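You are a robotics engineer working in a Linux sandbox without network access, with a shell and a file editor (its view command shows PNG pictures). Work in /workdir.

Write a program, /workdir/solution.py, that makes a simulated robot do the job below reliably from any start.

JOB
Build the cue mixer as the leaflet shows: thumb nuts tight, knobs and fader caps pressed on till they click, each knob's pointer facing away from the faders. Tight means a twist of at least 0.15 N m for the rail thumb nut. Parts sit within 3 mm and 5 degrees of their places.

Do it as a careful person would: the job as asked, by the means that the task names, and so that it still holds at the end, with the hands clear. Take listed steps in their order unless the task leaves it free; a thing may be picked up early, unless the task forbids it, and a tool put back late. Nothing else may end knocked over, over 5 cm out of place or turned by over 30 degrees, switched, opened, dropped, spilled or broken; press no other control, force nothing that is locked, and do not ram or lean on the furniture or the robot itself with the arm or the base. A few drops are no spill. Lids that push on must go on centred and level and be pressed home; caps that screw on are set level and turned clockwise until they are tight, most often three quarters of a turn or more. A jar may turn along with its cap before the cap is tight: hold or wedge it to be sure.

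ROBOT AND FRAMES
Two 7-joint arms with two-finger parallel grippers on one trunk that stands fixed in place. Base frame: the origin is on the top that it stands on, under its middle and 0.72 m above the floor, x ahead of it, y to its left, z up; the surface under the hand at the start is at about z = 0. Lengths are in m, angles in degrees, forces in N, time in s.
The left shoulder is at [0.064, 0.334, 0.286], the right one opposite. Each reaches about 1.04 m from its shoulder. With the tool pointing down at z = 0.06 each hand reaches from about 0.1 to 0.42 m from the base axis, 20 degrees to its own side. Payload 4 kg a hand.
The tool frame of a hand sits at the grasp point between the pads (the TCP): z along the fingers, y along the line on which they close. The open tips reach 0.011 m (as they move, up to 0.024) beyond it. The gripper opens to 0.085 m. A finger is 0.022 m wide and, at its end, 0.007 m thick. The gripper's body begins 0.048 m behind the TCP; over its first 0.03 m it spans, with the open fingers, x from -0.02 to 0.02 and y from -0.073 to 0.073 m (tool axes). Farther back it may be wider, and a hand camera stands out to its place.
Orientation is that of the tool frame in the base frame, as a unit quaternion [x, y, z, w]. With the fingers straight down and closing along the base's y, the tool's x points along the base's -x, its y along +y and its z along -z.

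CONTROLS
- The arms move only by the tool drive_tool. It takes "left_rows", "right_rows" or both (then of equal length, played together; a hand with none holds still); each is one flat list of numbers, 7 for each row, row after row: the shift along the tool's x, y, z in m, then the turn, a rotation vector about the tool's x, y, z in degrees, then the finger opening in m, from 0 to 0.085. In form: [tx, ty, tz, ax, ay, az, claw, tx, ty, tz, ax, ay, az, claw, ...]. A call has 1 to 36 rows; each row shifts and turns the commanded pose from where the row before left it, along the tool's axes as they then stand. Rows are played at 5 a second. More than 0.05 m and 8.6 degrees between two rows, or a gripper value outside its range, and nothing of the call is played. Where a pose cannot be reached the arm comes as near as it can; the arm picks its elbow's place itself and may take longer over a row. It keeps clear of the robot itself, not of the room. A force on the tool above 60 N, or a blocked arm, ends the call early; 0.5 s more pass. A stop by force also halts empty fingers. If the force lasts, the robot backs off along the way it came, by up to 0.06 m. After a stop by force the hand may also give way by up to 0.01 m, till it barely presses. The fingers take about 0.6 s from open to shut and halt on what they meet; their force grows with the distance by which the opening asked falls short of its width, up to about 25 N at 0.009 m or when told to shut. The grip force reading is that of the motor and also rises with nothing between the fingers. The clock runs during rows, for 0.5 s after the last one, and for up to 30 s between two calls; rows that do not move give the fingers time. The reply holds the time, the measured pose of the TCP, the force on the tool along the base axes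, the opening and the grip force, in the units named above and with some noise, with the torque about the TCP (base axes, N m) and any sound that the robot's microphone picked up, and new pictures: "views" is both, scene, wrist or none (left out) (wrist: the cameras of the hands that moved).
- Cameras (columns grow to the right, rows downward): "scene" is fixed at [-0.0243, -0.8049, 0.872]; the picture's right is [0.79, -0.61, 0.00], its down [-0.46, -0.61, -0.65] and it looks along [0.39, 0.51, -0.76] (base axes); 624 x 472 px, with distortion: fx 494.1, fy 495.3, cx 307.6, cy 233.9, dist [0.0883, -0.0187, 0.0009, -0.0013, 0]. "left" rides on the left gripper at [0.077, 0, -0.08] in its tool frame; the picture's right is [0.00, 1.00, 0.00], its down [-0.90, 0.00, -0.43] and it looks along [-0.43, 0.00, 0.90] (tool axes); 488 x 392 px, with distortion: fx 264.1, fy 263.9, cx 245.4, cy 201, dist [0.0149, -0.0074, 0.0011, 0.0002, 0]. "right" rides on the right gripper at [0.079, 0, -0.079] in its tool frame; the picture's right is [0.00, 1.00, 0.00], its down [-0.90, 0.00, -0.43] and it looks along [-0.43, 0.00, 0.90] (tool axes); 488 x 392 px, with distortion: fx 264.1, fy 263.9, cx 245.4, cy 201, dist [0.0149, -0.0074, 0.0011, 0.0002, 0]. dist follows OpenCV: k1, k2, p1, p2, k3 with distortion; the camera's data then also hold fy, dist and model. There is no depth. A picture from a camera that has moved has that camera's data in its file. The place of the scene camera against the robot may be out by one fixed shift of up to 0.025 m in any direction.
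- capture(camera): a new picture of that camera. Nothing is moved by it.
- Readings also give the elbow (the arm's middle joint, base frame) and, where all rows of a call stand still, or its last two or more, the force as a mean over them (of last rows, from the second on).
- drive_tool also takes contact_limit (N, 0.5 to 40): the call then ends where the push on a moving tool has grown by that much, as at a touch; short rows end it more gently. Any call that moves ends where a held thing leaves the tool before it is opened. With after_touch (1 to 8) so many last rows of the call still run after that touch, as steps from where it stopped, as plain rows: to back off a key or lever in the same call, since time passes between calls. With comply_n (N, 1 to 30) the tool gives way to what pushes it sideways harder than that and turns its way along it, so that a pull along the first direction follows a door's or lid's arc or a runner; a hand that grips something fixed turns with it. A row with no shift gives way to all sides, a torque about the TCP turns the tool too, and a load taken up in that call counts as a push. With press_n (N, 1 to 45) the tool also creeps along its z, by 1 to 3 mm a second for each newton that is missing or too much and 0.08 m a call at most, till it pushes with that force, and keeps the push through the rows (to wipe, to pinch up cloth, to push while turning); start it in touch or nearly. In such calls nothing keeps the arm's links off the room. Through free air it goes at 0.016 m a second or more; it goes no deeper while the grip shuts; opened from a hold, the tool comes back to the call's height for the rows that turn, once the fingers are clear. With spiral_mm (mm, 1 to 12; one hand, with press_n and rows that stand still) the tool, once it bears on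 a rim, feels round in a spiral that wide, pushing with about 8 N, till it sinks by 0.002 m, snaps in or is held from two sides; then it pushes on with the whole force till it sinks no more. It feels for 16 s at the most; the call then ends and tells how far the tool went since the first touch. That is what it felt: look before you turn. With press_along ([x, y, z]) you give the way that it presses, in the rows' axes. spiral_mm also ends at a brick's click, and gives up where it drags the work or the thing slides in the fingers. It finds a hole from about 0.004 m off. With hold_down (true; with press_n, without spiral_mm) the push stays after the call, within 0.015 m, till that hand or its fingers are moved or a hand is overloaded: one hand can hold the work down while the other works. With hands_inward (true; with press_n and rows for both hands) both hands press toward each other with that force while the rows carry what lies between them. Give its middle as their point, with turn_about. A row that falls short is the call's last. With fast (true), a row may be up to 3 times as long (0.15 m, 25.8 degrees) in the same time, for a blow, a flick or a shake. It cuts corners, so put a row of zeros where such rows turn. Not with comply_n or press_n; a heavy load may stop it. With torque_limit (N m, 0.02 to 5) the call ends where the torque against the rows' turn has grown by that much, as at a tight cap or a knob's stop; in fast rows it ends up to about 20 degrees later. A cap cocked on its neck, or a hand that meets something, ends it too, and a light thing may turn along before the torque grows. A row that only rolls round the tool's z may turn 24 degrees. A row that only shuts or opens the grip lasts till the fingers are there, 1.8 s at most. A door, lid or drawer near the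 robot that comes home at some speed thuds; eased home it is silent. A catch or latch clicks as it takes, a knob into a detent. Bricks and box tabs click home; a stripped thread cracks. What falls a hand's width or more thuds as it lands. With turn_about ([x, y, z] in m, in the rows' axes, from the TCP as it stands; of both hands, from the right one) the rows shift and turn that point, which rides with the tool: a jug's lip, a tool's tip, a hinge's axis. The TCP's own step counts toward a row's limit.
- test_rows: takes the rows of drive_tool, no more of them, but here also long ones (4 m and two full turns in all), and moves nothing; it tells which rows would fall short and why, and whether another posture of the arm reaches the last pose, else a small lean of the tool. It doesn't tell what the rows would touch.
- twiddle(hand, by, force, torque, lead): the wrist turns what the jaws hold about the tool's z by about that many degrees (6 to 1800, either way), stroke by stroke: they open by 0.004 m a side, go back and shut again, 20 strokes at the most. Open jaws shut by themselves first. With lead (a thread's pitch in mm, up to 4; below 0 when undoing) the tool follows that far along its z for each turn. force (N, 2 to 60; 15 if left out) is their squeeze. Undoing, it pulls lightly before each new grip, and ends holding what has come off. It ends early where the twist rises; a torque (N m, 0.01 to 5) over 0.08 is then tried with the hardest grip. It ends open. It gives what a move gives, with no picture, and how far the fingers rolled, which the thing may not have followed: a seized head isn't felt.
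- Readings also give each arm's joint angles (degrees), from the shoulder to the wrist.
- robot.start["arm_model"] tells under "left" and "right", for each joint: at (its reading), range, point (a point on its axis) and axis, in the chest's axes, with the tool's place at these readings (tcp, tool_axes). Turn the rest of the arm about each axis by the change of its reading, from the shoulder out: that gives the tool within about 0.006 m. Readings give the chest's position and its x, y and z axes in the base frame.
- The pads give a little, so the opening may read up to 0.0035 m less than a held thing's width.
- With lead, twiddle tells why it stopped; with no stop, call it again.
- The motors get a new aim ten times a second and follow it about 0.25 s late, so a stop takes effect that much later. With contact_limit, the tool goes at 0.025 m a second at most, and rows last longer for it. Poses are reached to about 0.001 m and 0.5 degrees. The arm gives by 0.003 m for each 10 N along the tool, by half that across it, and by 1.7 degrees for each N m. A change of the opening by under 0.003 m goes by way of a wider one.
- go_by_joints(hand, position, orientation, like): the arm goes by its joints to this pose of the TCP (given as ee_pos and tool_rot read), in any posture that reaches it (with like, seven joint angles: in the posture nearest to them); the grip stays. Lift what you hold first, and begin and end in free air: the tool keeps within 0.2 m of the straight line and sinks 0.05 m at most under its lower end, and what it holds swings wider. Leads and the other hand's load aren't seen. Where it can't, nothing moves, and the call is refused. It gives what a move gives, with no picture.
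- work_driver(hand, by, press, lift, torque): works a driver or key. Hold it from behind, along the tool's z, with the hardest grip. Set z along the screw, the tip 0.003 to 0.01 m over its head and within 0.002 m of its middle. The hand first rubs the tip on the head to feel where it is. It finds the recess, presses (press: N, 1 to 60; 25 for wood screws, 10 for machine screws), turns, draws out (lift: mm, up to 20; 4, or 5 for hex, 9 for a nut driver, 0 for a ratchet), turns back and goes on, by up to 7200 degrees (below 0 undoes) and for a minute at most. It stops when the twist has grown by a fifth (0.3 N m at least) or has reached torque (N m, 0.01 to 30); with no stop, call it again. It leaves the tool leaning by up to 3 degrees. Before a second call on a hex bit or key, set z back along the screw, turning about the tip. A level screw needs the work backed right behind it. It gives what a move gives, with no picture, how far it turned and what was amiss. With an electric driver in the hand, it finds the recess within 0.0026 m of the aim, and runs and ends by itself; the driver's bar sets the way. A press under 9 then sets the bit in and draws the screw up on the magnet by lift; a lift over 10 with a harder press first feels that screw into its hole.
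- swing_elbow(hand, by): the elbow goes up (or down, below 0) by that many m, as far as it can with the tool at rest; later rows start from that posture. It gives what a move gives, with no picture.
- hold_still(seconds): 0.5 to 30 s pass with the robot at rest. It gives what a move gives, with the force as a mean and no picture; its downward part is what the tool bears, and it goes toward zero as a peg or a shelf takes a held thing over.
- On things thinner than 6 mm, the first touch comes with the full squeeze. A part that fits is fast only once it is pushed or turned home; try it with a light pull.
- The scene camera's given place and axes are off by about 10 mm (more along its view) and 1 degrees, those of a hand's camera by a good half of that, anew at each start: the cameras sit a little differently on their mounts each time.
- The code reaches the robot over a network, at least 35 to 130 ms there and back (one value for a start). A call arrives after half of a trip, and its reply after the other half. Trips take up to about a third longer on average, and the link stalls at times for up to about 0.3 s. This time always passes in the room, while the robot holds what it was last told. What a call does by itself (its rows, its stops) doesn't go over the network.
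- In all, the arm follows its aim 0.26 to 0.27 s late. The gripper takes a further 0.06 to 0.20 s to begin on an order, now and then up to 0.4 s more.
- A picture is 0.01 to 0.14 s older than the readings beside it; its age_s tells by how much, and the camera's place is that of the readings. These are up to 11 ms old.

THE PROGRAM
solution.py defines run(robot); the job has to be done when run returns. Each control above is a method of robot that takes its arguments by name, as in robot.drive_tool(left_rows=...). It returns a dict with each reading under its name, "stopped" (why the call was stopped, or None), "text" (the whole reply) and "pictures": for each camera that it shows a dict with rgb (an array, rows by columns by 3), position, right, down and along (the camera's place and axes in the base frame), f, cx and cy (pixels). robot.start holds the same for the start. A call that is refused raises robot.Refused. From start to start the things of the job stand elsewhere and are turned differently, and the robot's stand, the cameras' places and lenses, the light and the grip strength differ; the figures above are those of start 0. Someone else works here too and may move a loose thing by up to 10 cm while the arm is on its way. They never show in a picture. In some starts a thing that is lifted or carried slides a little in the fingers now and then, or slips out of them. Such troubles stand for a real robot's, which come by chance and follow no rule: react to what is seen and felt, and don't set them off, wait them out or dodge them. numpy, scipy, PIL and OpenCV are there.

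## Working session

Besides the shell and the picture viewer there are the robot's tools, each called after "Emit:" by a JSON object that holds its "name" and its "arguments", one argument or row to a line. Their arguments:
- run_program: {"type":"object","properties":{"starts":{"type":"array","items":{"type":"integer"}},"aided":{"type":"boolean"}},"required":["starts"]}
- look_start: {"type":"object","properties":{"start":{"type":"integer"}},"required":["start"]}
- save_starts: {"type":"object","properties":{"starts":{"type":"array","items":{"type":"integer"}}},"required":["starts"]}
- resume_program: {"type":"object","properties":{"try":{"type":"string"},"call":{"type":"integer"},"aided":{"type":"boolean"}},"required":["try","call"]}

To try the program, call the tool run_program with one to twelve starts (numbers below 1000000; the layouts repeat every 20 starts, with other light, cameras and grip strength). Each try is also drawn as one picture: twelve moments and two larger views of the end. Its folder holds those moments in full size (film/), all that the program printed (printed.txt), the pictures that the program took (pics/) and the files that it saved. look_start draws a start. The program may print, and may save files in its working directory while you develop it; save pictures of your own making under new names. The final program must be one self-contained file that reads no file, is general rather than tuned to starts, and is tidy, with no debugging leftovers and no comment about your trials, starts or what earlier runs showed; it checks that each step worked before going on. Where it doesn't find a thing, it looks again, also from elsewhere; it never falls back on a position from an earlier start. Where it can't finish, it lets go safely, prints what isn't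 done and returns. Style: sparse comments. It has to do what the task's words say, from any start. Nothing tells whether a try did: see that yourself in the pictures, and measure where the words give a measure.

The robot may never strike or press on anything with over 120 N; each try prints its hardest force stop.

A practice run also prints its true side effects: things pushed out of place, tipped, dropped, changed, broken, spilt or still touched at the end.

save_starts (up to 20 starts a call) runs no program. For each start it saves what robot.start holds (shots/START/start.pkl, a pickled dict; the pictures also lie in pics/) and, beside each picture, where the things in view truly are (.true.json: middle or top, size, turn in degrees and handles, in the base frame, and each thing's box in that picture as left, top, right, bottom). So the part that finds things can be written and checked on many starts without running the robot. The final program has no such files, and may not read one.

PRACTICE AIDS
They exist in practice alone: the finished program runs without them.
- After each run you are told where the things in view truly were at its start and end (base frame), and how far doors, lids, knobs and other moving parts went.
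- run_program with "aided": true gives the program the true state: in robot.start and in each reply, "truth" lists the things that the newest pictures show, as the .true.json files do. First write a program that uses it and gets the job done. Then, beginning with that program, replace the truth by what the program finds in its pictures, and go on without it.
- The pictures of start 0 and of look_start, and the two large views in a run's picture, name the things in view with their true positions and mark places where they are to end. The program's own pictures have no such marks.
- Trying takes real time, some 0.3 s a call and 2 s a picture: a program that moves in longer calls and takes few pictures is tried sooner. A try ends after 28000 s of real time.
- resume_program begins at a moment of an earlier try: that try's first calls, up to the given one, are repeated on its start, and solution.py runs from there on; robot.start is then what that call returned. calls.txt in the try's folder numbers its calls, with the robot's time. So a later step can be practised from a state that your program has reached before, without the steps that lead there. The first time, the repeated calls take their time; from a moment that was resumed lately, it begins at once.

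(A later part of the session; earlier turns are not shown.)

View /workdir/my/m0.png

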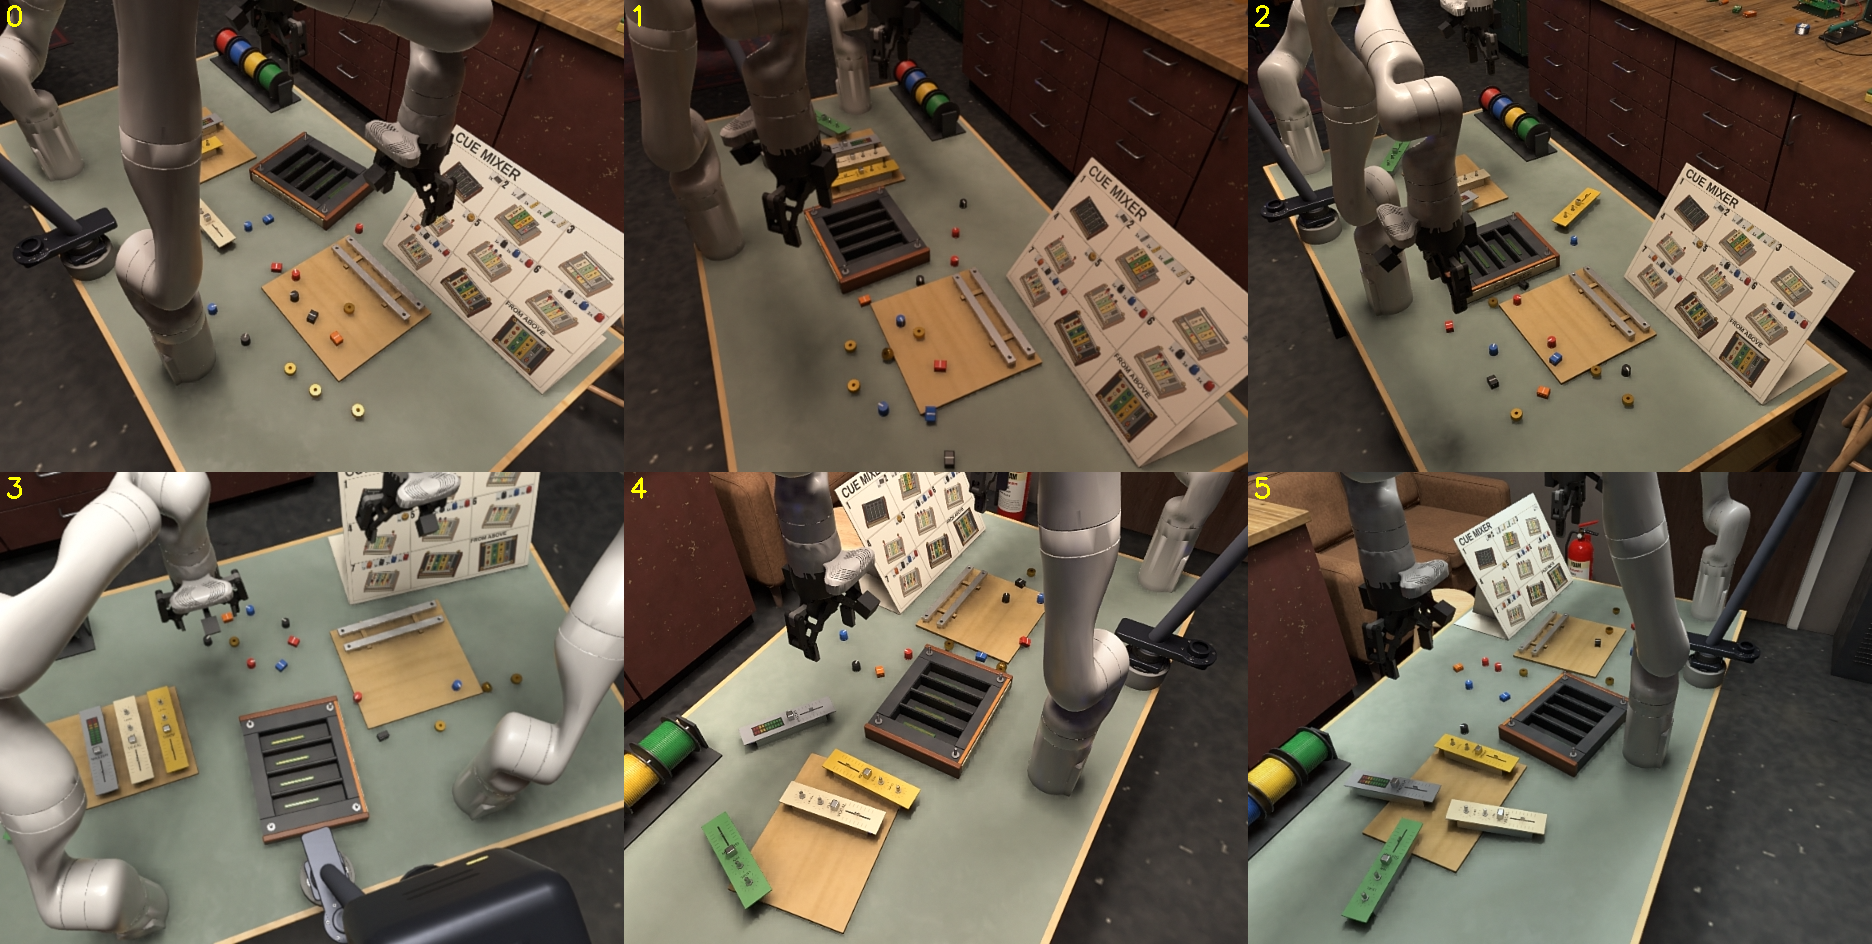

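View /workdir/my/m6.png

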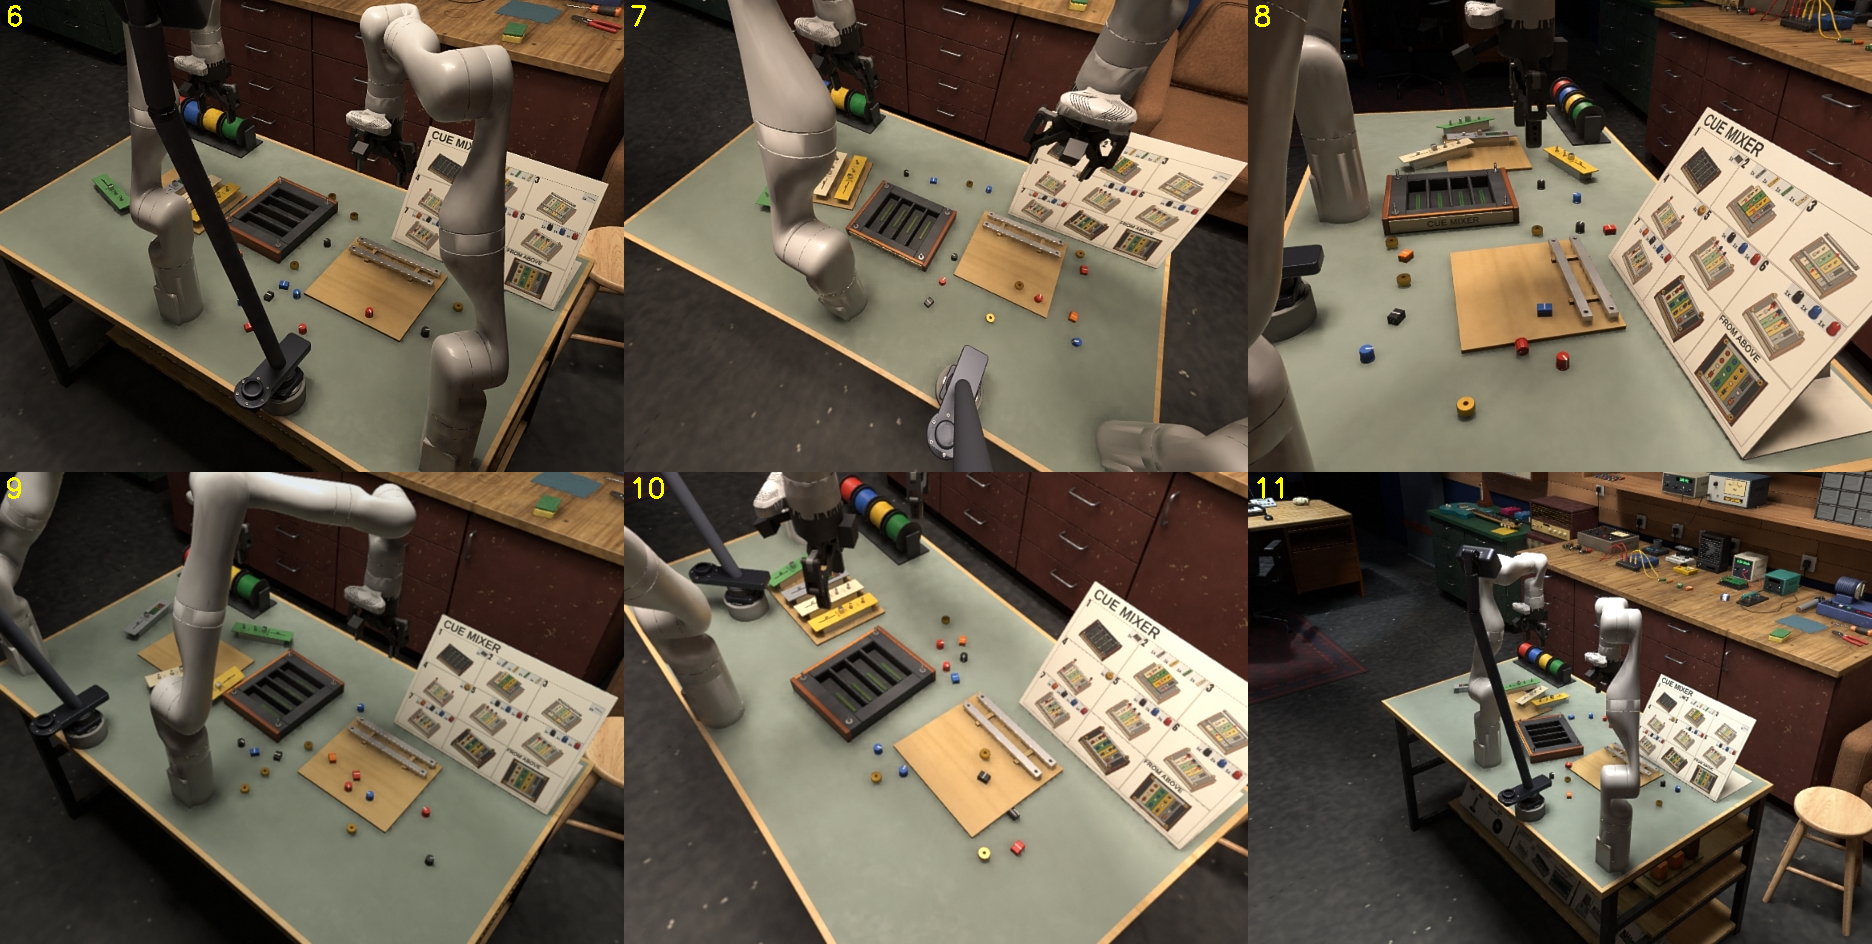

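View /workdir/my/m12.png

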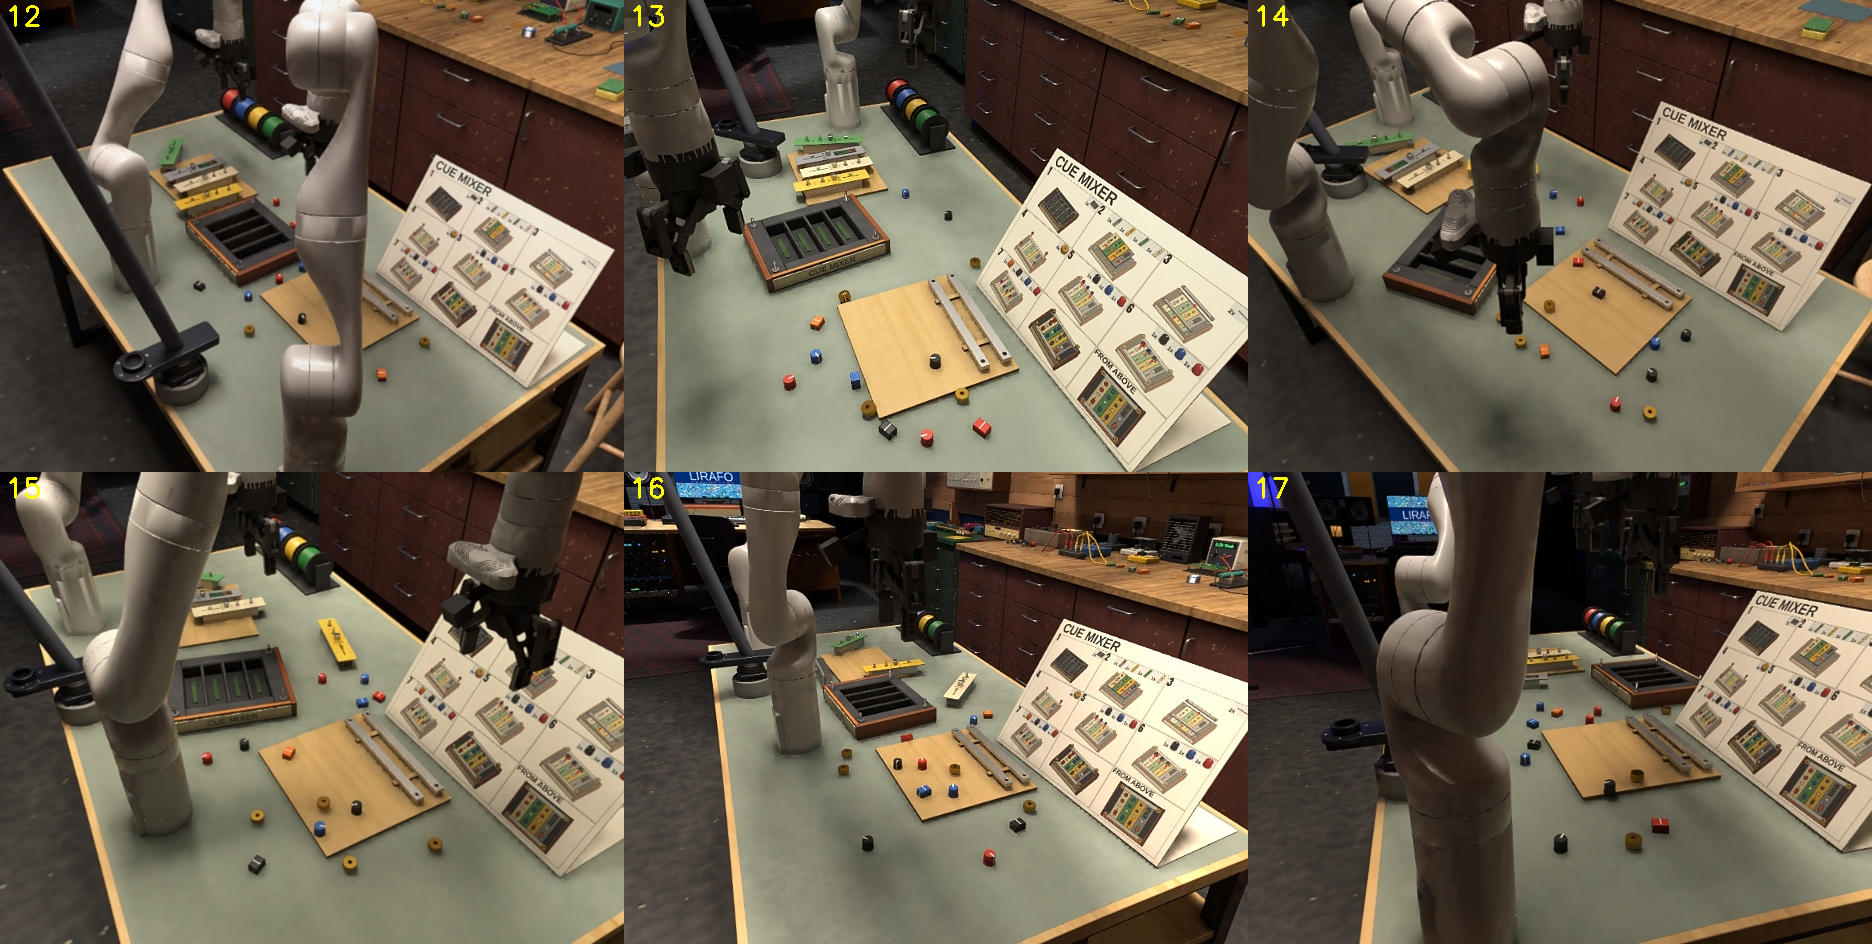

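```bash
cd /workdir; cat > tools/tr.py <<'E'
import json,pickle,sys
for s in range(20):
    seen={}
    for c in ('scene','left','right'):
        for t in json.load(open(f'shots/{s}/pics/000_{c}.true.json'))['things']:
            seen[(t['name'],tuple(t['centre']))]=t
    print('--',s,len(seen), set(k for t in seen.values() for k in t)-{'name','centre','size','yaw','tilt','foot_top_z','box'})
    for t in seen.values():
        if 'frame' in t['name'] or t['tilt']>0 or 'cap' in t['name'] or 'clamp' in t['name']:
            print('   ',t['name'],t['centre'],t['size'] if t['tilt'] else '',t['yaw'],t['tilt'],t['foot_top_z'] if t['tilt'] else '')
E
python3 tools/tr.py; python3 - <<'E'
import pickle,cv2,numpy as np
from PIL import Image
def load(s): return pickle.load(open(f'/workdir/shots/{s}/start.pkl','rb'))
a=load(13)['pictures']['scene']['rgb'][140:472,340:624]
b=load(8)['pictures']['scene']['rgb'][100:432,340:624]
Image.fromarray(cv2.resize(np.hstack([a,b]),None,fx=3,fy=3,interpolation=cv2.INTER_CUBIC)).save('/workdir/my/z.png')
E
```

```text
-- 0 16 set()
    mixer frame [0.533, -0.091, 0.03]  -79.0 0 
    clamp rail [0.434, -0.405, 0.021]  -90.0 0 
    clamp rail [0.474, -0.405, 0.021]  -90.0 0 
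-- 1 16 set()
    mixer frame [0.352, -0.207, 0.03]  -42.0 0 
    guitar strip [0.04, 0.176, 0.027] [0.043, 0.18, 0.044] -114.0 4 [-0.002, 0.056]
    clamp rail [0.664, -0.333, 0.021]  -45.0 0 
    clamp rail [0.692, -0.305, 0.021]  -45.0 0 
    rail thumb nut [0.527, -0.468, 0.011] [0.022, 0.022, 0.015] 128.0 51 [-0.004, 0.025]
-- 2 16 set()
    mixer frame [0.31, -0.336, 0.03]  0.0 0 
    clamp rail [0.434, -0.605, 0.021]  -90.0 0 
    clamp rail [0.474, -0.605, 0.021]  -90.0 0 
    drum knob [0.327, -0.454, 0.009] [0.018, 0.018, 0.018] 16.0 90 [-0.003, 0.021]
-- 3 16 set()
    mixer frame [0.212, -0.022, 0.03]  -5.0 0 
    guitar strip [0.324, 0.474, 0.028] [0.043, 0.18, 0.044] -123.0 7 [-0.002, 0.058]
    clamp rail [0.434, -0.305, 0.021]  -90.0 0 
    clamp rail [0.474, -0.305, 0.021]  -90.0 0 
    rail thumb nut [0.257, -0.443, 0.01] [0.022, 0.022, 0.015] -170.0 46 [-0.004, 0.025]
-- 4 16 set()
    mixer frame [0.31, 0.312, 0.03]  -87.0 0 
    guitar strip [0.428, 0.755, 0.031] [0.043, 0.18, 0.044] 70.0 8 [-0.003, 0.065]
    clamp rail [0.434, -0.005, 0.021]  -90.0 0 
    clamp rail [0.474, -0.005, 0.021]  -90.0 0 
    rail thumb nut [0.256, 0.142, 0.011] [0.022, 0.022, 0.015] 4.0 90 [-0.002, 0.024]
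-- 5 16 set()
    mixer frame [0.243, 0.317, 0.03]  79.0 0 
    vocal strip [0.252, 0.633, 0.029] [0.043, 0.18, 0.044] -73.0 6 [-0.003, 0.061]
    guitar strip [0.371, 0.794, 0.027] [0.043, 0.18, 0.044] 7.0 4 [-0.002, 0.056]
    clamp rail [0.434, -0.005, 0.021]  -90.0 0 
    clamp rail [0.474, -0.005, 0.021]  -90.0 0 
    vocal fader cap [0.232, -0.162, 0.007]  -41.0 0 
-- 6 16 set()
    mixer frame [0.43, 0.33, 0.03]  178.0 0 
    clamp rail [0.434, -0.005, 0.021]  -90.0 0 
    clamp rail [0.474, -0.005, 0.021]  -90.0 0 
-- 7 16 set()
    mixer frame [0.319, 0.318, 0.03]  -91.0 0 
    clamp rail [0.428, -0.008, 0.021]  -90.0 0 
    clamp rail [0.468, -0.008, 0.021]  -90.0 0 
-- 8 16 set()
    mixer frame [0.266, 0.316, 0.03]  -1.0 0 
    vocal strip [0.252, 0.561, 0.029] [0.043, 0.18, 0.044] -72.0 6 [-0.003, 0.061]
    guitar strip [0.34, 0.757, 0.03] [0.043, 0.18, 0.044] 128.0 8 [-0.003, 0.062]
    clamp rail [0.434, -0.005, 0.021]  -90.0 0 
    clamp rail [0.474, -0.005, 0.021]  -90.0 0 
    vocal knob [0.332, -0.145, 0.009] [0.018, 0.018, 0.018] -180.0 90 [-0.002, 0.021]
-- 9 16 set()
    mixer frame [0.418, -0.285, 0.03]  177.0 0 
    drum strip [0.304, -0.142, 0.026] [0.043, 0.18, 0.044] 89.0 22 [-0.002, 0.055]
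    clamp rail [0.434, -0.605, 0.021]  -90.0 0 
    clamp rail [0.474, -0.605, 0.021]  -90.0 0 
-- 10 16 set()
    mixer frame [0.35, -0.215, 0.03]  -129.0 0 
    clamp rail [0.664, -0.333, 0.021]  -45.0 0 
    clamp rail [0.692, -0.305, 0.021]  -45.0 0 
    drum knob [0.698, -0.497, 0.009] [0.018, 0.018, 0.018] 44.0 90 [-0.004, 0.022]
-- 11 16 set()
    mixer frame [0.304, 0.296, 0.03]  -112.0 0 
    drum strip [0.487, 0.509, 0.029] [0.043, 0.18, 0.044] 90.0 6 [-0.003, 0.061]
    clamp rail [0.434, -0.005, 0.021]  -90.0 0 
    clamp rail [0.474, -0.005, 0.021]  -90.0 0 
-- 12 16 set()
    mixer frame [0.328, 0.3, 0.03]  -90.0 0 
    guitar strip [0.363, 0.775, 0.028] [0.043, 0.18, 0.044] 144.0 6 [-0.002, 0.058]
    clamp rail [0.434, -0.005, 0.021]  -90.0 0 
    clamp rail [0.474, -0.005, 0.021]  -90.0 0 
-- 13 16 set()
    mixer frame [0.307, -0.227, 0.03]  52.0 0 
    clamp rail [0.664, -0.333, 0.021]  -45.0 0 
    clamp rail [0.692, -0.305, 0.021]  -45.0 0 
    rail thumb nut [0.603, -0.546, 0.009] [0.022, 0.022, 0.015] 62.0 20 [-0.002, 0.021]
    rail thumb nut [0.448, -0.35, 0.011] [0.022, 0.022, 0.015] 46.0 90 [-0.004, 0.026]
-- 14 16 set()
    mixer frame [0.316, -0.262, 0.03]  67.0 0 
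    guitar strip [0.048, 0.161, 0.027] [0.043, 0.18, 0.044] -77.0 6 [-0.002, 0.056]
    drum strip [0.391, 0.037, 0.028] [0.043, 0.18, 0.044] 90.0 5 [-0.002, 0.058]
    clamp rail [0.664, -0.333, 0.021]  -45.0 0 
    clamp rail [0.692, -0.305, 0.021]  -45.0 0 
-- 15 16 set()
    mixer frame [0.264, -0.089, 0.03]  -15.0 0 
    guitar strip [0.365, 0.414, 0.027] [0.043, 0.18, 0.044] -141.0 6 [-0.002, 0.056]
    clamp rail [0.434, -0.405, 0.021]  -90.0 0 
    clamp rail [0.474, -0.405, 0.021]  -90.0 0 
-- 16 16 set()
    mixer frame [0.268, -0.239, 0.03]  -86.0 0 
    guitar strip [0.327, 0.231, 0.028] [0.043, 0.18, 0.044] -46.0 6 [-0.002, 0.058]
    master strip [0.182, 0.025, 0.021] [0.043, 0.18, 0.044] 177.0 82 [-0.004, 0.045]
    clamp rail [0.384, -0.555, 0.021]  -90.0 0 
    clamp rail [0.424, -0.555, 0.021]  -90.0 0 
-- 17 16 set()
    mixer frame [0.577, 0.312, 0.03]  -89.0 0 
    clamp rail [0.434, -0.005, 0.021]  -90.0 0 
    clamp rail [0.474, -0.005, 0.021]  -90.0 0 
    vocal fader cap [0.329, -0.228, 0.007]  -111.0 0 
-- 18 16 set()
    mixer frame [0.46, 0.342, 0.03]  -4.0 0 
    master strip [0.483, 0.583, 0.029] [0.043, 0.18, 0.044] -44.0 8 [-0.003, 0.062]
    clamp rail [0.434, -0.005, 0.021]  -90.0 0 
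    clamp rail [0.474, -0.005, 0.021]  -90.0 0 
    guitar knob [0.225, -0.038, 0.009] [0.018, 0.018, 0.018] -97.0 90 [-0.002, 0.02]
-- 19 16 set()
    mixer frame [0.217, -0.135, 0.03]  179.0 0 
    drum strip [0.26, 0.157, 0.03] [0.043, 0.18, 0.044] -90.0 7 [-0.003, 0.063]
    clamp rail [0.434, -0.405, 0.021]  -90.0 0 
    clamp rail [0.474, -0.405, 0.021]  -90.0 0 
    rail thumb nut [0.24, -0.468, 0.009] [0.022, 0.022, 0.015] 35.0 19 [-0.003, 0.021]
    guitar knob [0.222, -0.308, 0.009] [0.018, 0.018, 0.018] -87.0 90 [-0.002, 0.02]
```

View /workdir/my/z.png

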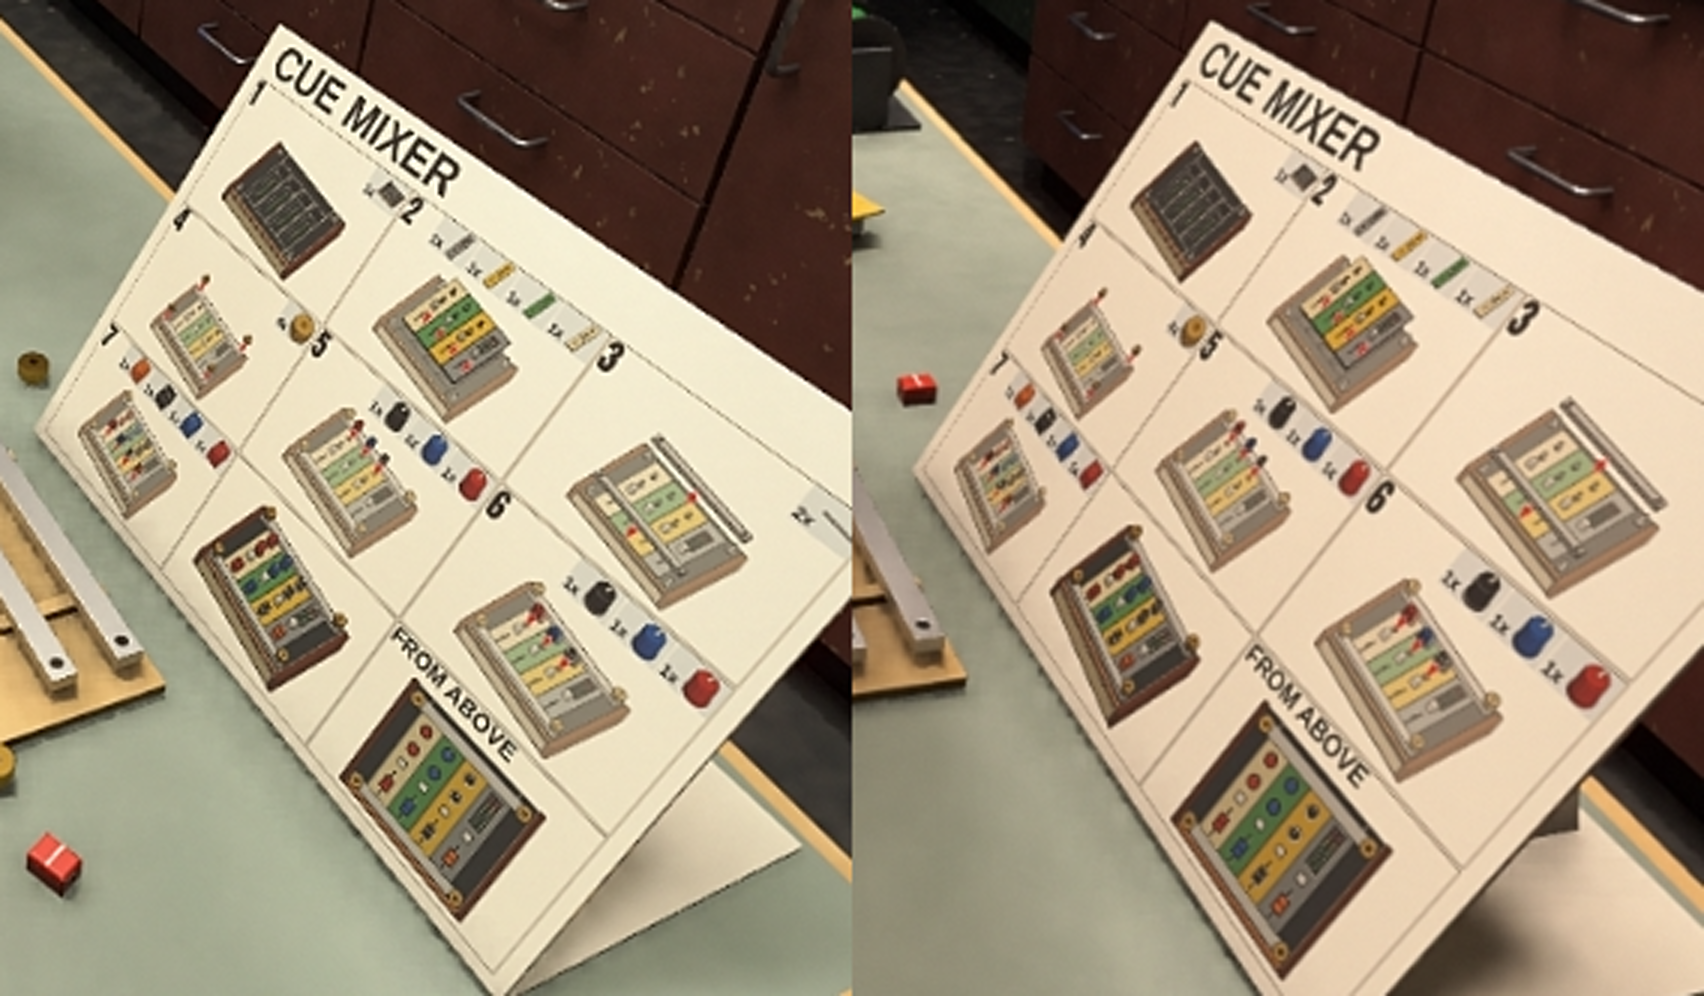

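```bash
cd /workdir; cat > tools/base0.py <<'E'
import numpy as np, pickle, time
from scipy.spatial.transform import Rotation as Rot

def down(yaw=0.0, pitch=0.0, roll=0.0):
    return (Rot.from_euler('z', yaw, degrees=True) * Rot.from_quat([0, 1, 0, 0]) * Rot.from_euler('yx', [pitch, roll], degrees=True)).as_matrix()

class B:
    def __init__(s, robot):
        s.r = robot; s.last = robot.start; s.shots = []
    def pose(s, h):
        return np.array(s.last[h + '_ee_pos']), Rot.from_quat(s.last[h + '_tool_rot']).as_matrix()
    def move(s, h, p, R=None, claw=0.085, step=0.045, hold=0, **kw):
        p0, R0 = s.pose(h)
        if R is None: R = R0
        p = np.array(p, float)
        rv = Rot.from_matrix(R0.T @ R).as_rotvec()
        n = max(1, int(np.ceil(max(np.linalg.norm(p - p0) / step, np.degrees(np.linalg.norm(rv)) / 8.4))))
        rows = []
        Rc = R0
        for i in range(n):
            rows.append(list(Rc.T @ (p - p0) / n) + list(np.degrees(rv / n)) + [claw])
            Rc = Rc @ Rot.from_rotvec(rv / n).as_matrix()
        rows += [[0] * 6 + [claw]] * hold
        for i in range(0, len(rows), 36):
            s.last = s.r.drive_tool(**{h + '_rows': [float(x) for r in rows[i:i + 36] for x in r]}, **kw)
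            if s.last['stopped']: print('stopped', s.last['stopped']); break
        return s.last
    def look(s, h, target, dist, yaw=0, pitch=0, claw=0.085, name=''):
        R = down(yaw, pitch)
        cam = np.array([0.078, 0, -0.08]); al = np.array([-0.43, 0, 0.903])
        p = np.array(target) - R @ (cam + al * dist)
        s.move(h, p, R, claw, hold=1)
        return s.snap(h, name)
    def snap(s, h, name=''):
        r = s.r.capture(camera=h)
        s.shots.append((name, h, r))
        pickle.dump(s.shots, open('shots.pkl', 'wb'))
        return r
E
cat tools/base0.py > solution.py; cat >> solution.py <<'E'

def run(robot):
    import os
    print(os.getcwd())
    b = B(robot)
    print(b.move('left', [0.35, 0.2, 0.33])['text'])
    r = b.snap('left'); print(r.keys()); print(r['text'])
    b.look('left', [0.248, -0.058, 0.03], 0.2, 0, 25, name='vocal')
    b.look('left', [0.248, -0.058, 0.03], 0.16, 0, 0, name='vocal')
    b.look('left', [0.248, -0.01, 0.03], 0.145, 0, 25, name='vocal')
    b.look('left', [0.248, -0.11, 0.03], 0.145, 0, 25, name='vocal')
    b.look('left', [0.248, -0.058, 0.03], 0.18, 0, 65, name='vocal')
    b.look('left', [0.533, -0.091, 0.04], 0.25, 0, 25, name='frame')
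    b.look('left', [0.533, -0.091, 0.04], 0.17, 10, 25, name='frame')
    b.look('left', [0.45, -0.091, 0.04], 0.17, 10, -20, name='frame')
    b.look('left', [0.35, 0.2, 0.03], 0.25, -90, 25, name='strips')
    b.move('left', [0.35, 0.3, 0.33], down())
    b.look('right', [0.359, -0.432, 0.017], 0.14, 0, 25, name='nut')
    b.look('right', [0.359, -0.432, 0.017], 0.13, 0, -10, name='nut')
    b.look('right', [0.322, -0.302, 0.018], 0.14, 0, 25, name='knob')
    b.look('right', [0.322, -0.26, 0.018], 0.14, 0, 10, name='knob')
    b.look('right', [0.434, -0.405, 0.021], 0.17, 0, -15, name='rail')
    b.look('right', [0.62, -0.47, 0.12], 0.25, 0, -20, name='leaf')
    b.look('right', [0.58, -0.58, 0.06], 0.17, 0, -20, name='leaf')
    print(b.last['text'])
E
```

```text
(no output)
```

Emit:
{"name": "run_program", "arguments": {
  "starts": [0],
  "aided": true
}}

```text
start 0: the program ran to its end; ended at 39 s after 35 calls; force stops 0; side effects: none; picture: runs/003_start0/film.png
truly, at the start (base frame, m): mixer frame middle [0.533, -0.091, 0.03], turned -79.0 degrees; vocal strip middle [0.248, -0.058, 0.022], turned 1.0 degrees; drum strip middle [0.319, 0.159, 0.031], turned -91.0 degrees; master strip middle [0.37, 0.244, 0.031], turned -90.0 degrees; clamp rail middle [0.434, -0.405, 0.021], turned -90.0 degrees; clamp rail middle [0.474, -0.405, 0.021], turned -90.0 degrees; rail thumb nut middle [0.205, -0.522, 0.008], turned -59.0 degrees; rail thumb nut middle [0.242, -0.594, 0.008], turned -49.0 degrees; rail thumb nut middle [0.359, -0.432, 0.017], turned 103.0 degrees; rail thumb nut middle [0.193, -0.462, 0.008], turned -55.0 degrees; vocal knob middle [0.52, -0.277, 0.009], turned -90.0 degrees; guitar knob middle [0.319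, -0.12, 0.009], turned 49.0 degrees; drum knob middle [0.159, -0.361, 0.009], turned -49.0 degrees; vocal knob middle [0.322, -0.302, 0.018], turned -25.0 degrees; guitar knob middle [0.143, -0.263, 0.009], turned -107.0 degrees; drum knob middle [0.289, -0.343, 0.018], turned 60.0 degrees
truly, at the end (base frame, m): mixer frame middle [0.533, -0.091, 0.03], turned -79.0 degrees; vocal strip middle [0.248, -0.058, 0.022], turned 1.0 degrees; guitar strip middle [0.346, 0.391, 0.027], turned 14.0 degrees; drum strip middle [0.319, 0.159, 0.031], turned -91.0 degrees; master strip middle [0.37, 0.244, 0.031], turned -90.0 degrees; clamp rail middle [0.434, -0.405, 0.021], turned -90.0 degrees; clamp rail middle [0.474, -0.405, 0.021], turned -90.0 degrees; rail thumb nut middle [0.205, -0.522, 0.008], turned -59.0 degrees; rail thumb nut middle [0.242, -0.594, 0.008], turned -49.0 degrees; rail thumb nut middle [0.359, -0.432, 0.017], turned 103.0 degrees; rail thumb nut middle [0.193, -0.462, 0.008], turned -55.0 degrees; vocal knob middle [0.52, -0.277, 0.009], turned -90.0 degrees; guitar knob middle [0.319, -0.12, 0.009], turned 49.0 degrees; drum knob middle [0.159, -0.361, 0.009], turned -49.0 degrees; vocal knob middle [0.322, -0.302, 0.018], turned -25.0 degrees; guitar knob middle [0.143, -0.263, 0.009], turned -107.0 degrees
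/workdir/runs/003_start0
time_s: 2.2
left_ee_pos: [0.3475, 0.2007, 0.3276]
left_tool_rot: [0.0, 1.0, -0.001, 0.001]
left_wrist_force: [-0.8, -0.2, -0.5]
left_torque: [-0.06, 0.02, 0.03]
left_opening: 0.0852
left_grasp_force: 0.0
left_joint angles: [29.4, 0.9, 5.7, 101.8, -0.2, 77.1, 156.3]
left_elbow: [0.0681, 0.3296, 0.7085]
right_ee_pos: [0.4362, -0.4557, 0.2926]
right_tool_rot: [0.0, 1.0, 0.0, 0.0]
right_wrist_force: [0.4, 0.5, 0.7]
right_torque: [0.01, 0.02, -0.02]
right_opening: 0.0849
right_grasp_force: 0.0
right_joint angles: [17.5, 15.9, 47.3, 95.2, -12.1, 74.2, -148.0]
right_elbow: [0.18, -0.2994, 0.6889]
left joints allow a turn about the tool's z of: [10.0, -330.0]
chest position: [0.0001, -0.0001, 0.2859]
chest axes: [[1.0, 0.0001, 0.0], [-0.0001, 1.0, 0.0], [0.0, 0.0, 1.0]]
dict_keys(['stopped', 'text', 'taken', 'truth', 'pictures'])
taken
time_s: 38.5
left_ee_pos: [0.3502, 0.3002, 0.3283]
left_tool_rot: [0.003, 1.0, 0.0, 0.003]
left_wrist_force: [0.2, -0.3, 0.2]
left_torque: [-0.03, 0.02, -0.01]
left_opening: 0.0852
left_grasp_force: 0.1
left_joint angles: [-72.1, 22.8, -102.9, 103.4, 22.6, 82.2, 145.5]
left_elbow: [0.0961, 0.4853, 0.6751]
right_ee_pos: [0.5628, -0.5774, 0.1291]
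right_tool_rot: [0.001, 0.985, -0.001, 0.175]
right_wrist_force: [0.2, 0.8, 0.5]
right_torque: [0.01, 0.04, -0.01]
right_opening: 0.0849
right_grasp_force: 0.0
right_joint angles: [-13.1, 36.2, 29.1, 99.6, -47.1, 39.8, -110.3]
right_elbow: [0.3005, -0.3923, 0.6231]
right joints allow a turn about the tool's z of: [80.0, -360.0]
chest position: [0.0001, -0.0001, 0.2859]
chest axes: [[1.0, 0.0, 0.0], [0.0, 1.0, 0.0], [0.0, 0.0, 1.0]]
```

```bash
cd /workdir; ls runs/003_start0 runs/003_start0/pics runs/003_start0/film; head -20 runs/003_start0/calls.txt | cut -c1-250; cat > tools/sh.py <<'E'
import pickle,sys,numpy as np,cv2
from PIL import Image
def grid(ims,n,out):
    h=max(i.shape[0] for i in ims); w=max(i.shape[1] for i in ims)
    ims=[np.pad(i,((0,h-i.shape[0]),(0,w-i.shape[1]),(0,0))) for i in ims]
    while len(ims)%n: ims.append(np.zeros_like(ims[0]))
    Image.fromarray(np.vstack([np.hstack(ims[i:i+n]) for i in range(0,len(ims),n)])).save(out)
if __name__=='__main__':
    S=pickle.load(open(sys.argv[1]+'/shots.pkl','rb'))
    sc=float(sys.argv[2]); n=int(sys.argv[3]); idx=[int(a) for a in sys.argv[4:]] or range(len(S))
    ims=[]
    for i in idx:
        name,h,r=S[i]
        im=cv2.resize(r['pictures'][h]['rgb'],None,fx=sc,fy=sc,interpolation=cv2.INTER_CUBIC)
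        cv2.putText(im,f'{i} {name}',(5,20),0,0.6,(255,0,255),2)
        ims.append(im)
    grid(ims,n,'/workdir/my/z.png')
E
python3 tools/sh.py runs/003_start0 1 4 1 2 3 4 5 6 7 8 9 10 11 12 13 14 15 16
```

```text
runs/003_start0:
calls.txt
film
film.png
pics
printed.txt
shots.pkl
solution.py

runs/003_start0/film:
00_0s.png
01_6s.png
02_6s.png
03_12s.png
04_18s.png
05_18s.png
06_25s.png
07_25s.png
08_31s.png
09_37s.png
10_37s.png
11_39s.png

runs/003_start0/pics:
000_left.json
000_left.png
000_right.json
000_right.png
000_scene.json
000_scene.png
002_left.json
002_left.png
004_left.json
004_left.png
007_left.json
007_left.png
009_left.json
009_left.png
011_left.json
011_left.png
013_left.json
013_left.png
016_left.json
016_left.png
018_left.json
018_left.png
021_left.json
021_left.png
023_left.json
023_left.png
027_right.json
027_right.png
029_right.json
029_right.png
032_right.json
032_right.png
034_right.json
034_right.png
036_right.json
036_right.png
039_right.json
039_right.png
041_right.json
041_right.png
1 2.2 s drive_tool
2 2.3 s capture
3 4.9 s drive_tool
4 5.0 s capture
5 6.4 s drive_tool
6 6.5 s capture
7 8.0 s drive_tool
8 8.1 s capture
9 9.5 s drive_tool
10 9.6 s capture
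11 11.4 s drive_tool
12 11.5 s capture
13 14.3 s drive_tool
14 14.4 s capture
15 15.4 s drive_tool
16 15.5 s capture
17 18.1 s drive_tool
18 18.2 s capture
19 21.7 s drive_tool
20 21.8 s capture
```

View /workdir/my/z.png

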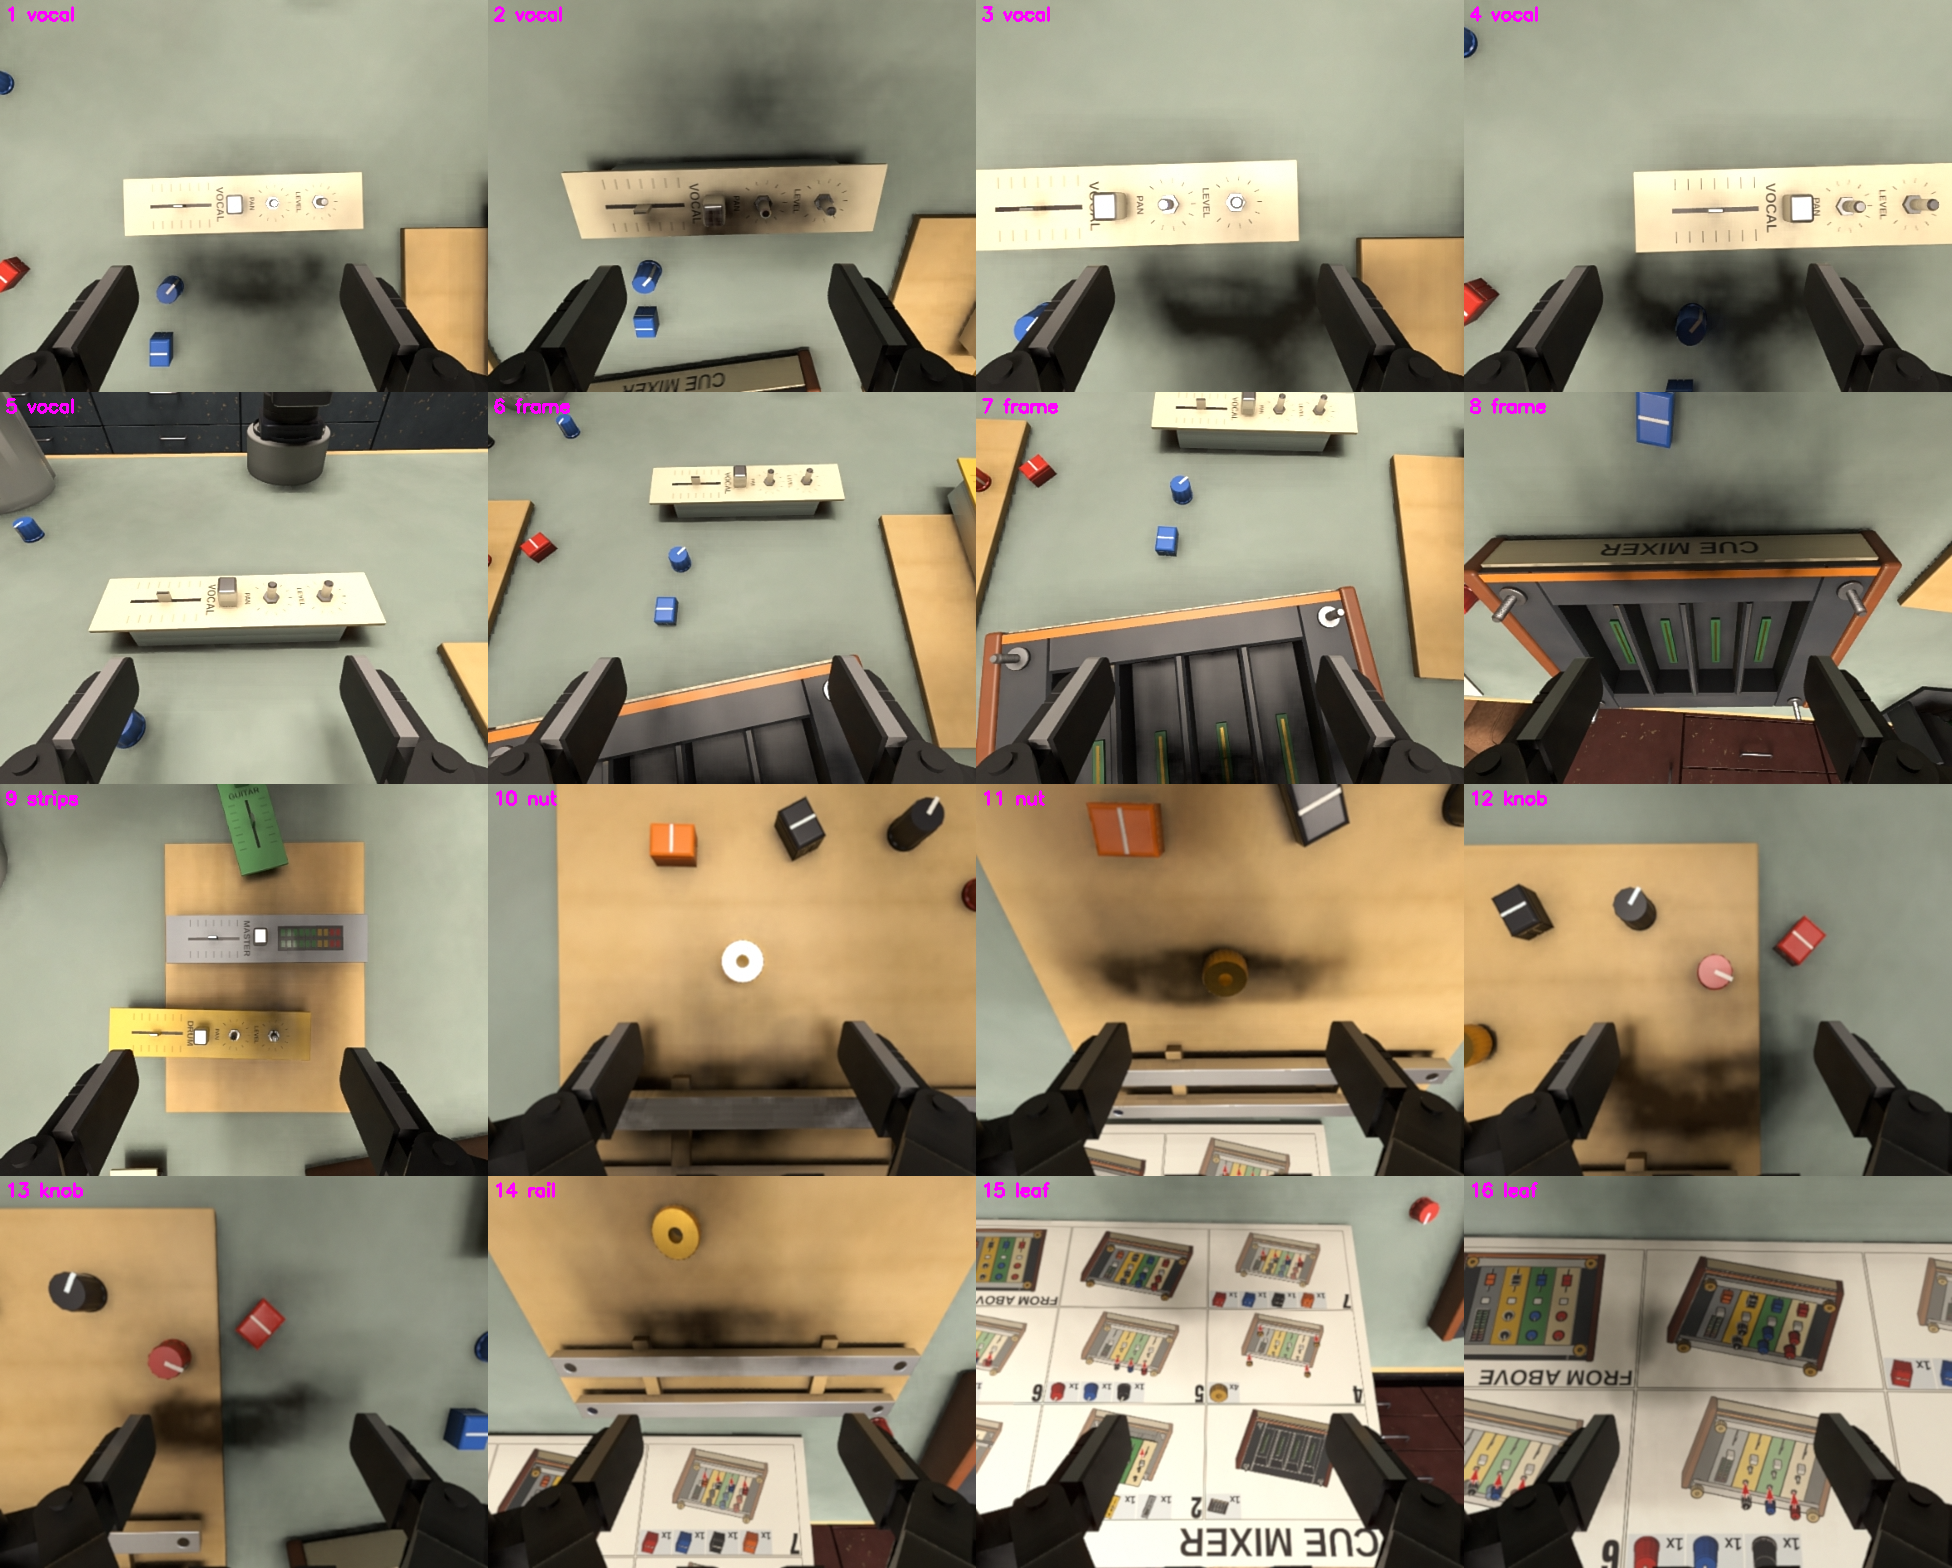

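```bash
cd /workdir; python3 - <<'E'
import sys; sys.path.insert(0,'tools')
from sh import *
S=pickle.load(open('runs/003_start0/shots.pkl','rb'))
def cr(i,x0,y0,x1,y1,s):
    n,h,r=S[i]; return cv2.resize(r['pictures'][h]['rgb'][y0:y1,x0:x1],None,fx=s,fy=s,interpolation=cv2.INTER_CUBIC)
grid([cr(3,100,160,300,250,4.5),cr(5,130,165,350,260,4),cr(4,200,160,488,255,3),cr(2,110,150,380,245,3.3),cr(8,0,130,450,330,2),cr(16,0,70,400,220,2.2)[::-1,::-1]],2,'my/z.png')
print(S[10][2]['truth'])
E
```

```text
[{'name': 'mixer frame', 'centre': [0.533, -0.091, 0.03], 'size': [0.256, 0.204, 0.059], 'yaw': -79.0, 'tilt': 0, 'foot_top_z': [0.0, 0.059]}, {'name': 'vocal strip', 'centre': [0.248, -0.058, 0.022], 'size': [0.043, 0.18, 0.044], 'yaw': 1.0, 'tilt': 0, 'foot_top_z': [0.0, 0.044]}, {'name': 'guitar strip', 'centre': [0.346, 0.391, 0.027], 'size': [0.043, 0.18, 0.044], 'yaw': 14.0, 'tilt': 5, 'foot_top_z': [-0.002, 0.057]}, {'name': 'drum strip', 'centre': [0.319, 0.159, 0.031], 'size': [0.043, 0.18, 0.044], 'yaw': -91.0, 'tilt': 0, 'foot_top_z': [0.009, 0.053]}, {'name': 'master strip', 'centre': [0.37, 0.244, 0.031], 'size': [0.043, 0.18, 0.044], 'yaw': -90.0, 'tilt': 0, 'foot_top_z': [0.009, 0.053]}, {'name': 'clamp rail', 'centre': [0.434, -0.405, 0.021], 'size': [0.228, 0.016, 0.009], 'yaw': -90.0, 'tilt': 0, 'foot_top_z': [0.016, 0.025]}, {'name': 'clamp rail', 'centre': [0.474, -0.405, 0.021], 'size': [0.228, 0.016, 0.009], 'yaw': -90.0, 'tilt': 0, 'foot_top_z': [0.016, 0.025]}, {'name': 'rail thumb nut', 'centre': [0.205, -0.522, 0.008], 'size': [0.022, 0.022, 0.015], 'yaw': -59.0, 'tilt': 0, 'foot_top_z': [0.0, 0.015]}, {'name': 'rail thumb nut', 'centre': [0.242, -0.594, 0.008], 'size': [0.022, 0.022, 0.015], 'yaw': -49.0, 'tilt': 0, 'foot_top_z': [0.0, 0.015]}, {'name':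 'rail thumb nut', 'centre': [0.359, -0.432, 0.017], 'size': [0.022, 0.022, 0.015], 'yaw': 103.0, 'tilt': 0, 'foot_top_z': [0.009, 0.024]}, {'name': 'rail thumb nut', 'centre': [0.193, -0.462, 0.008], 'size': [0.022, 0.022, 0.015], 'yaw': -55.0, 'tilt': 0, 'foot_top_z': [0.0, 0.015]}, {'name': 'vocal knob', 'centre': [0.52, -0.277, 0.009], 'size': [0.018, 0.018, 0.018], 'yaw': -90.0, 'tilt': 0, 'foot_top_z': [0.0, 0.018]}, {'name': 'guitar knob', 'centre': [0.319, -0.12, 0.009], 'size': [0.018, 0.018, 0.018], 'yaw': 49.0, 'tilt': 0, 'foot_top_z': [0.0, 0.018]}, {'name': 'drum knob', 'centre': [0.159, -0.361, 0.009], 'size': [0.018, 0.018, 0.018], 'yaw': -49.0, 'tilt': 0, 'foot_top_z': [0.0, 0.018]}, {'name': 'vocal knob', 'centre': [0.322, -0.302, 0.018], 'size': [0.018, 0.018, 0.018], 'yaw': -25.0, 'tilt': 0, 'foot_top_z': [0.009, 0.027]}, {'name': 'guitar knob', 'centre': [0.143, -0.263, 0.009], 'size': [0.018, 0.018, 0.018], 'yaw': -107.0, 'tilt': 0, 'foot_top_z': [0.0, 0.018]}]
```

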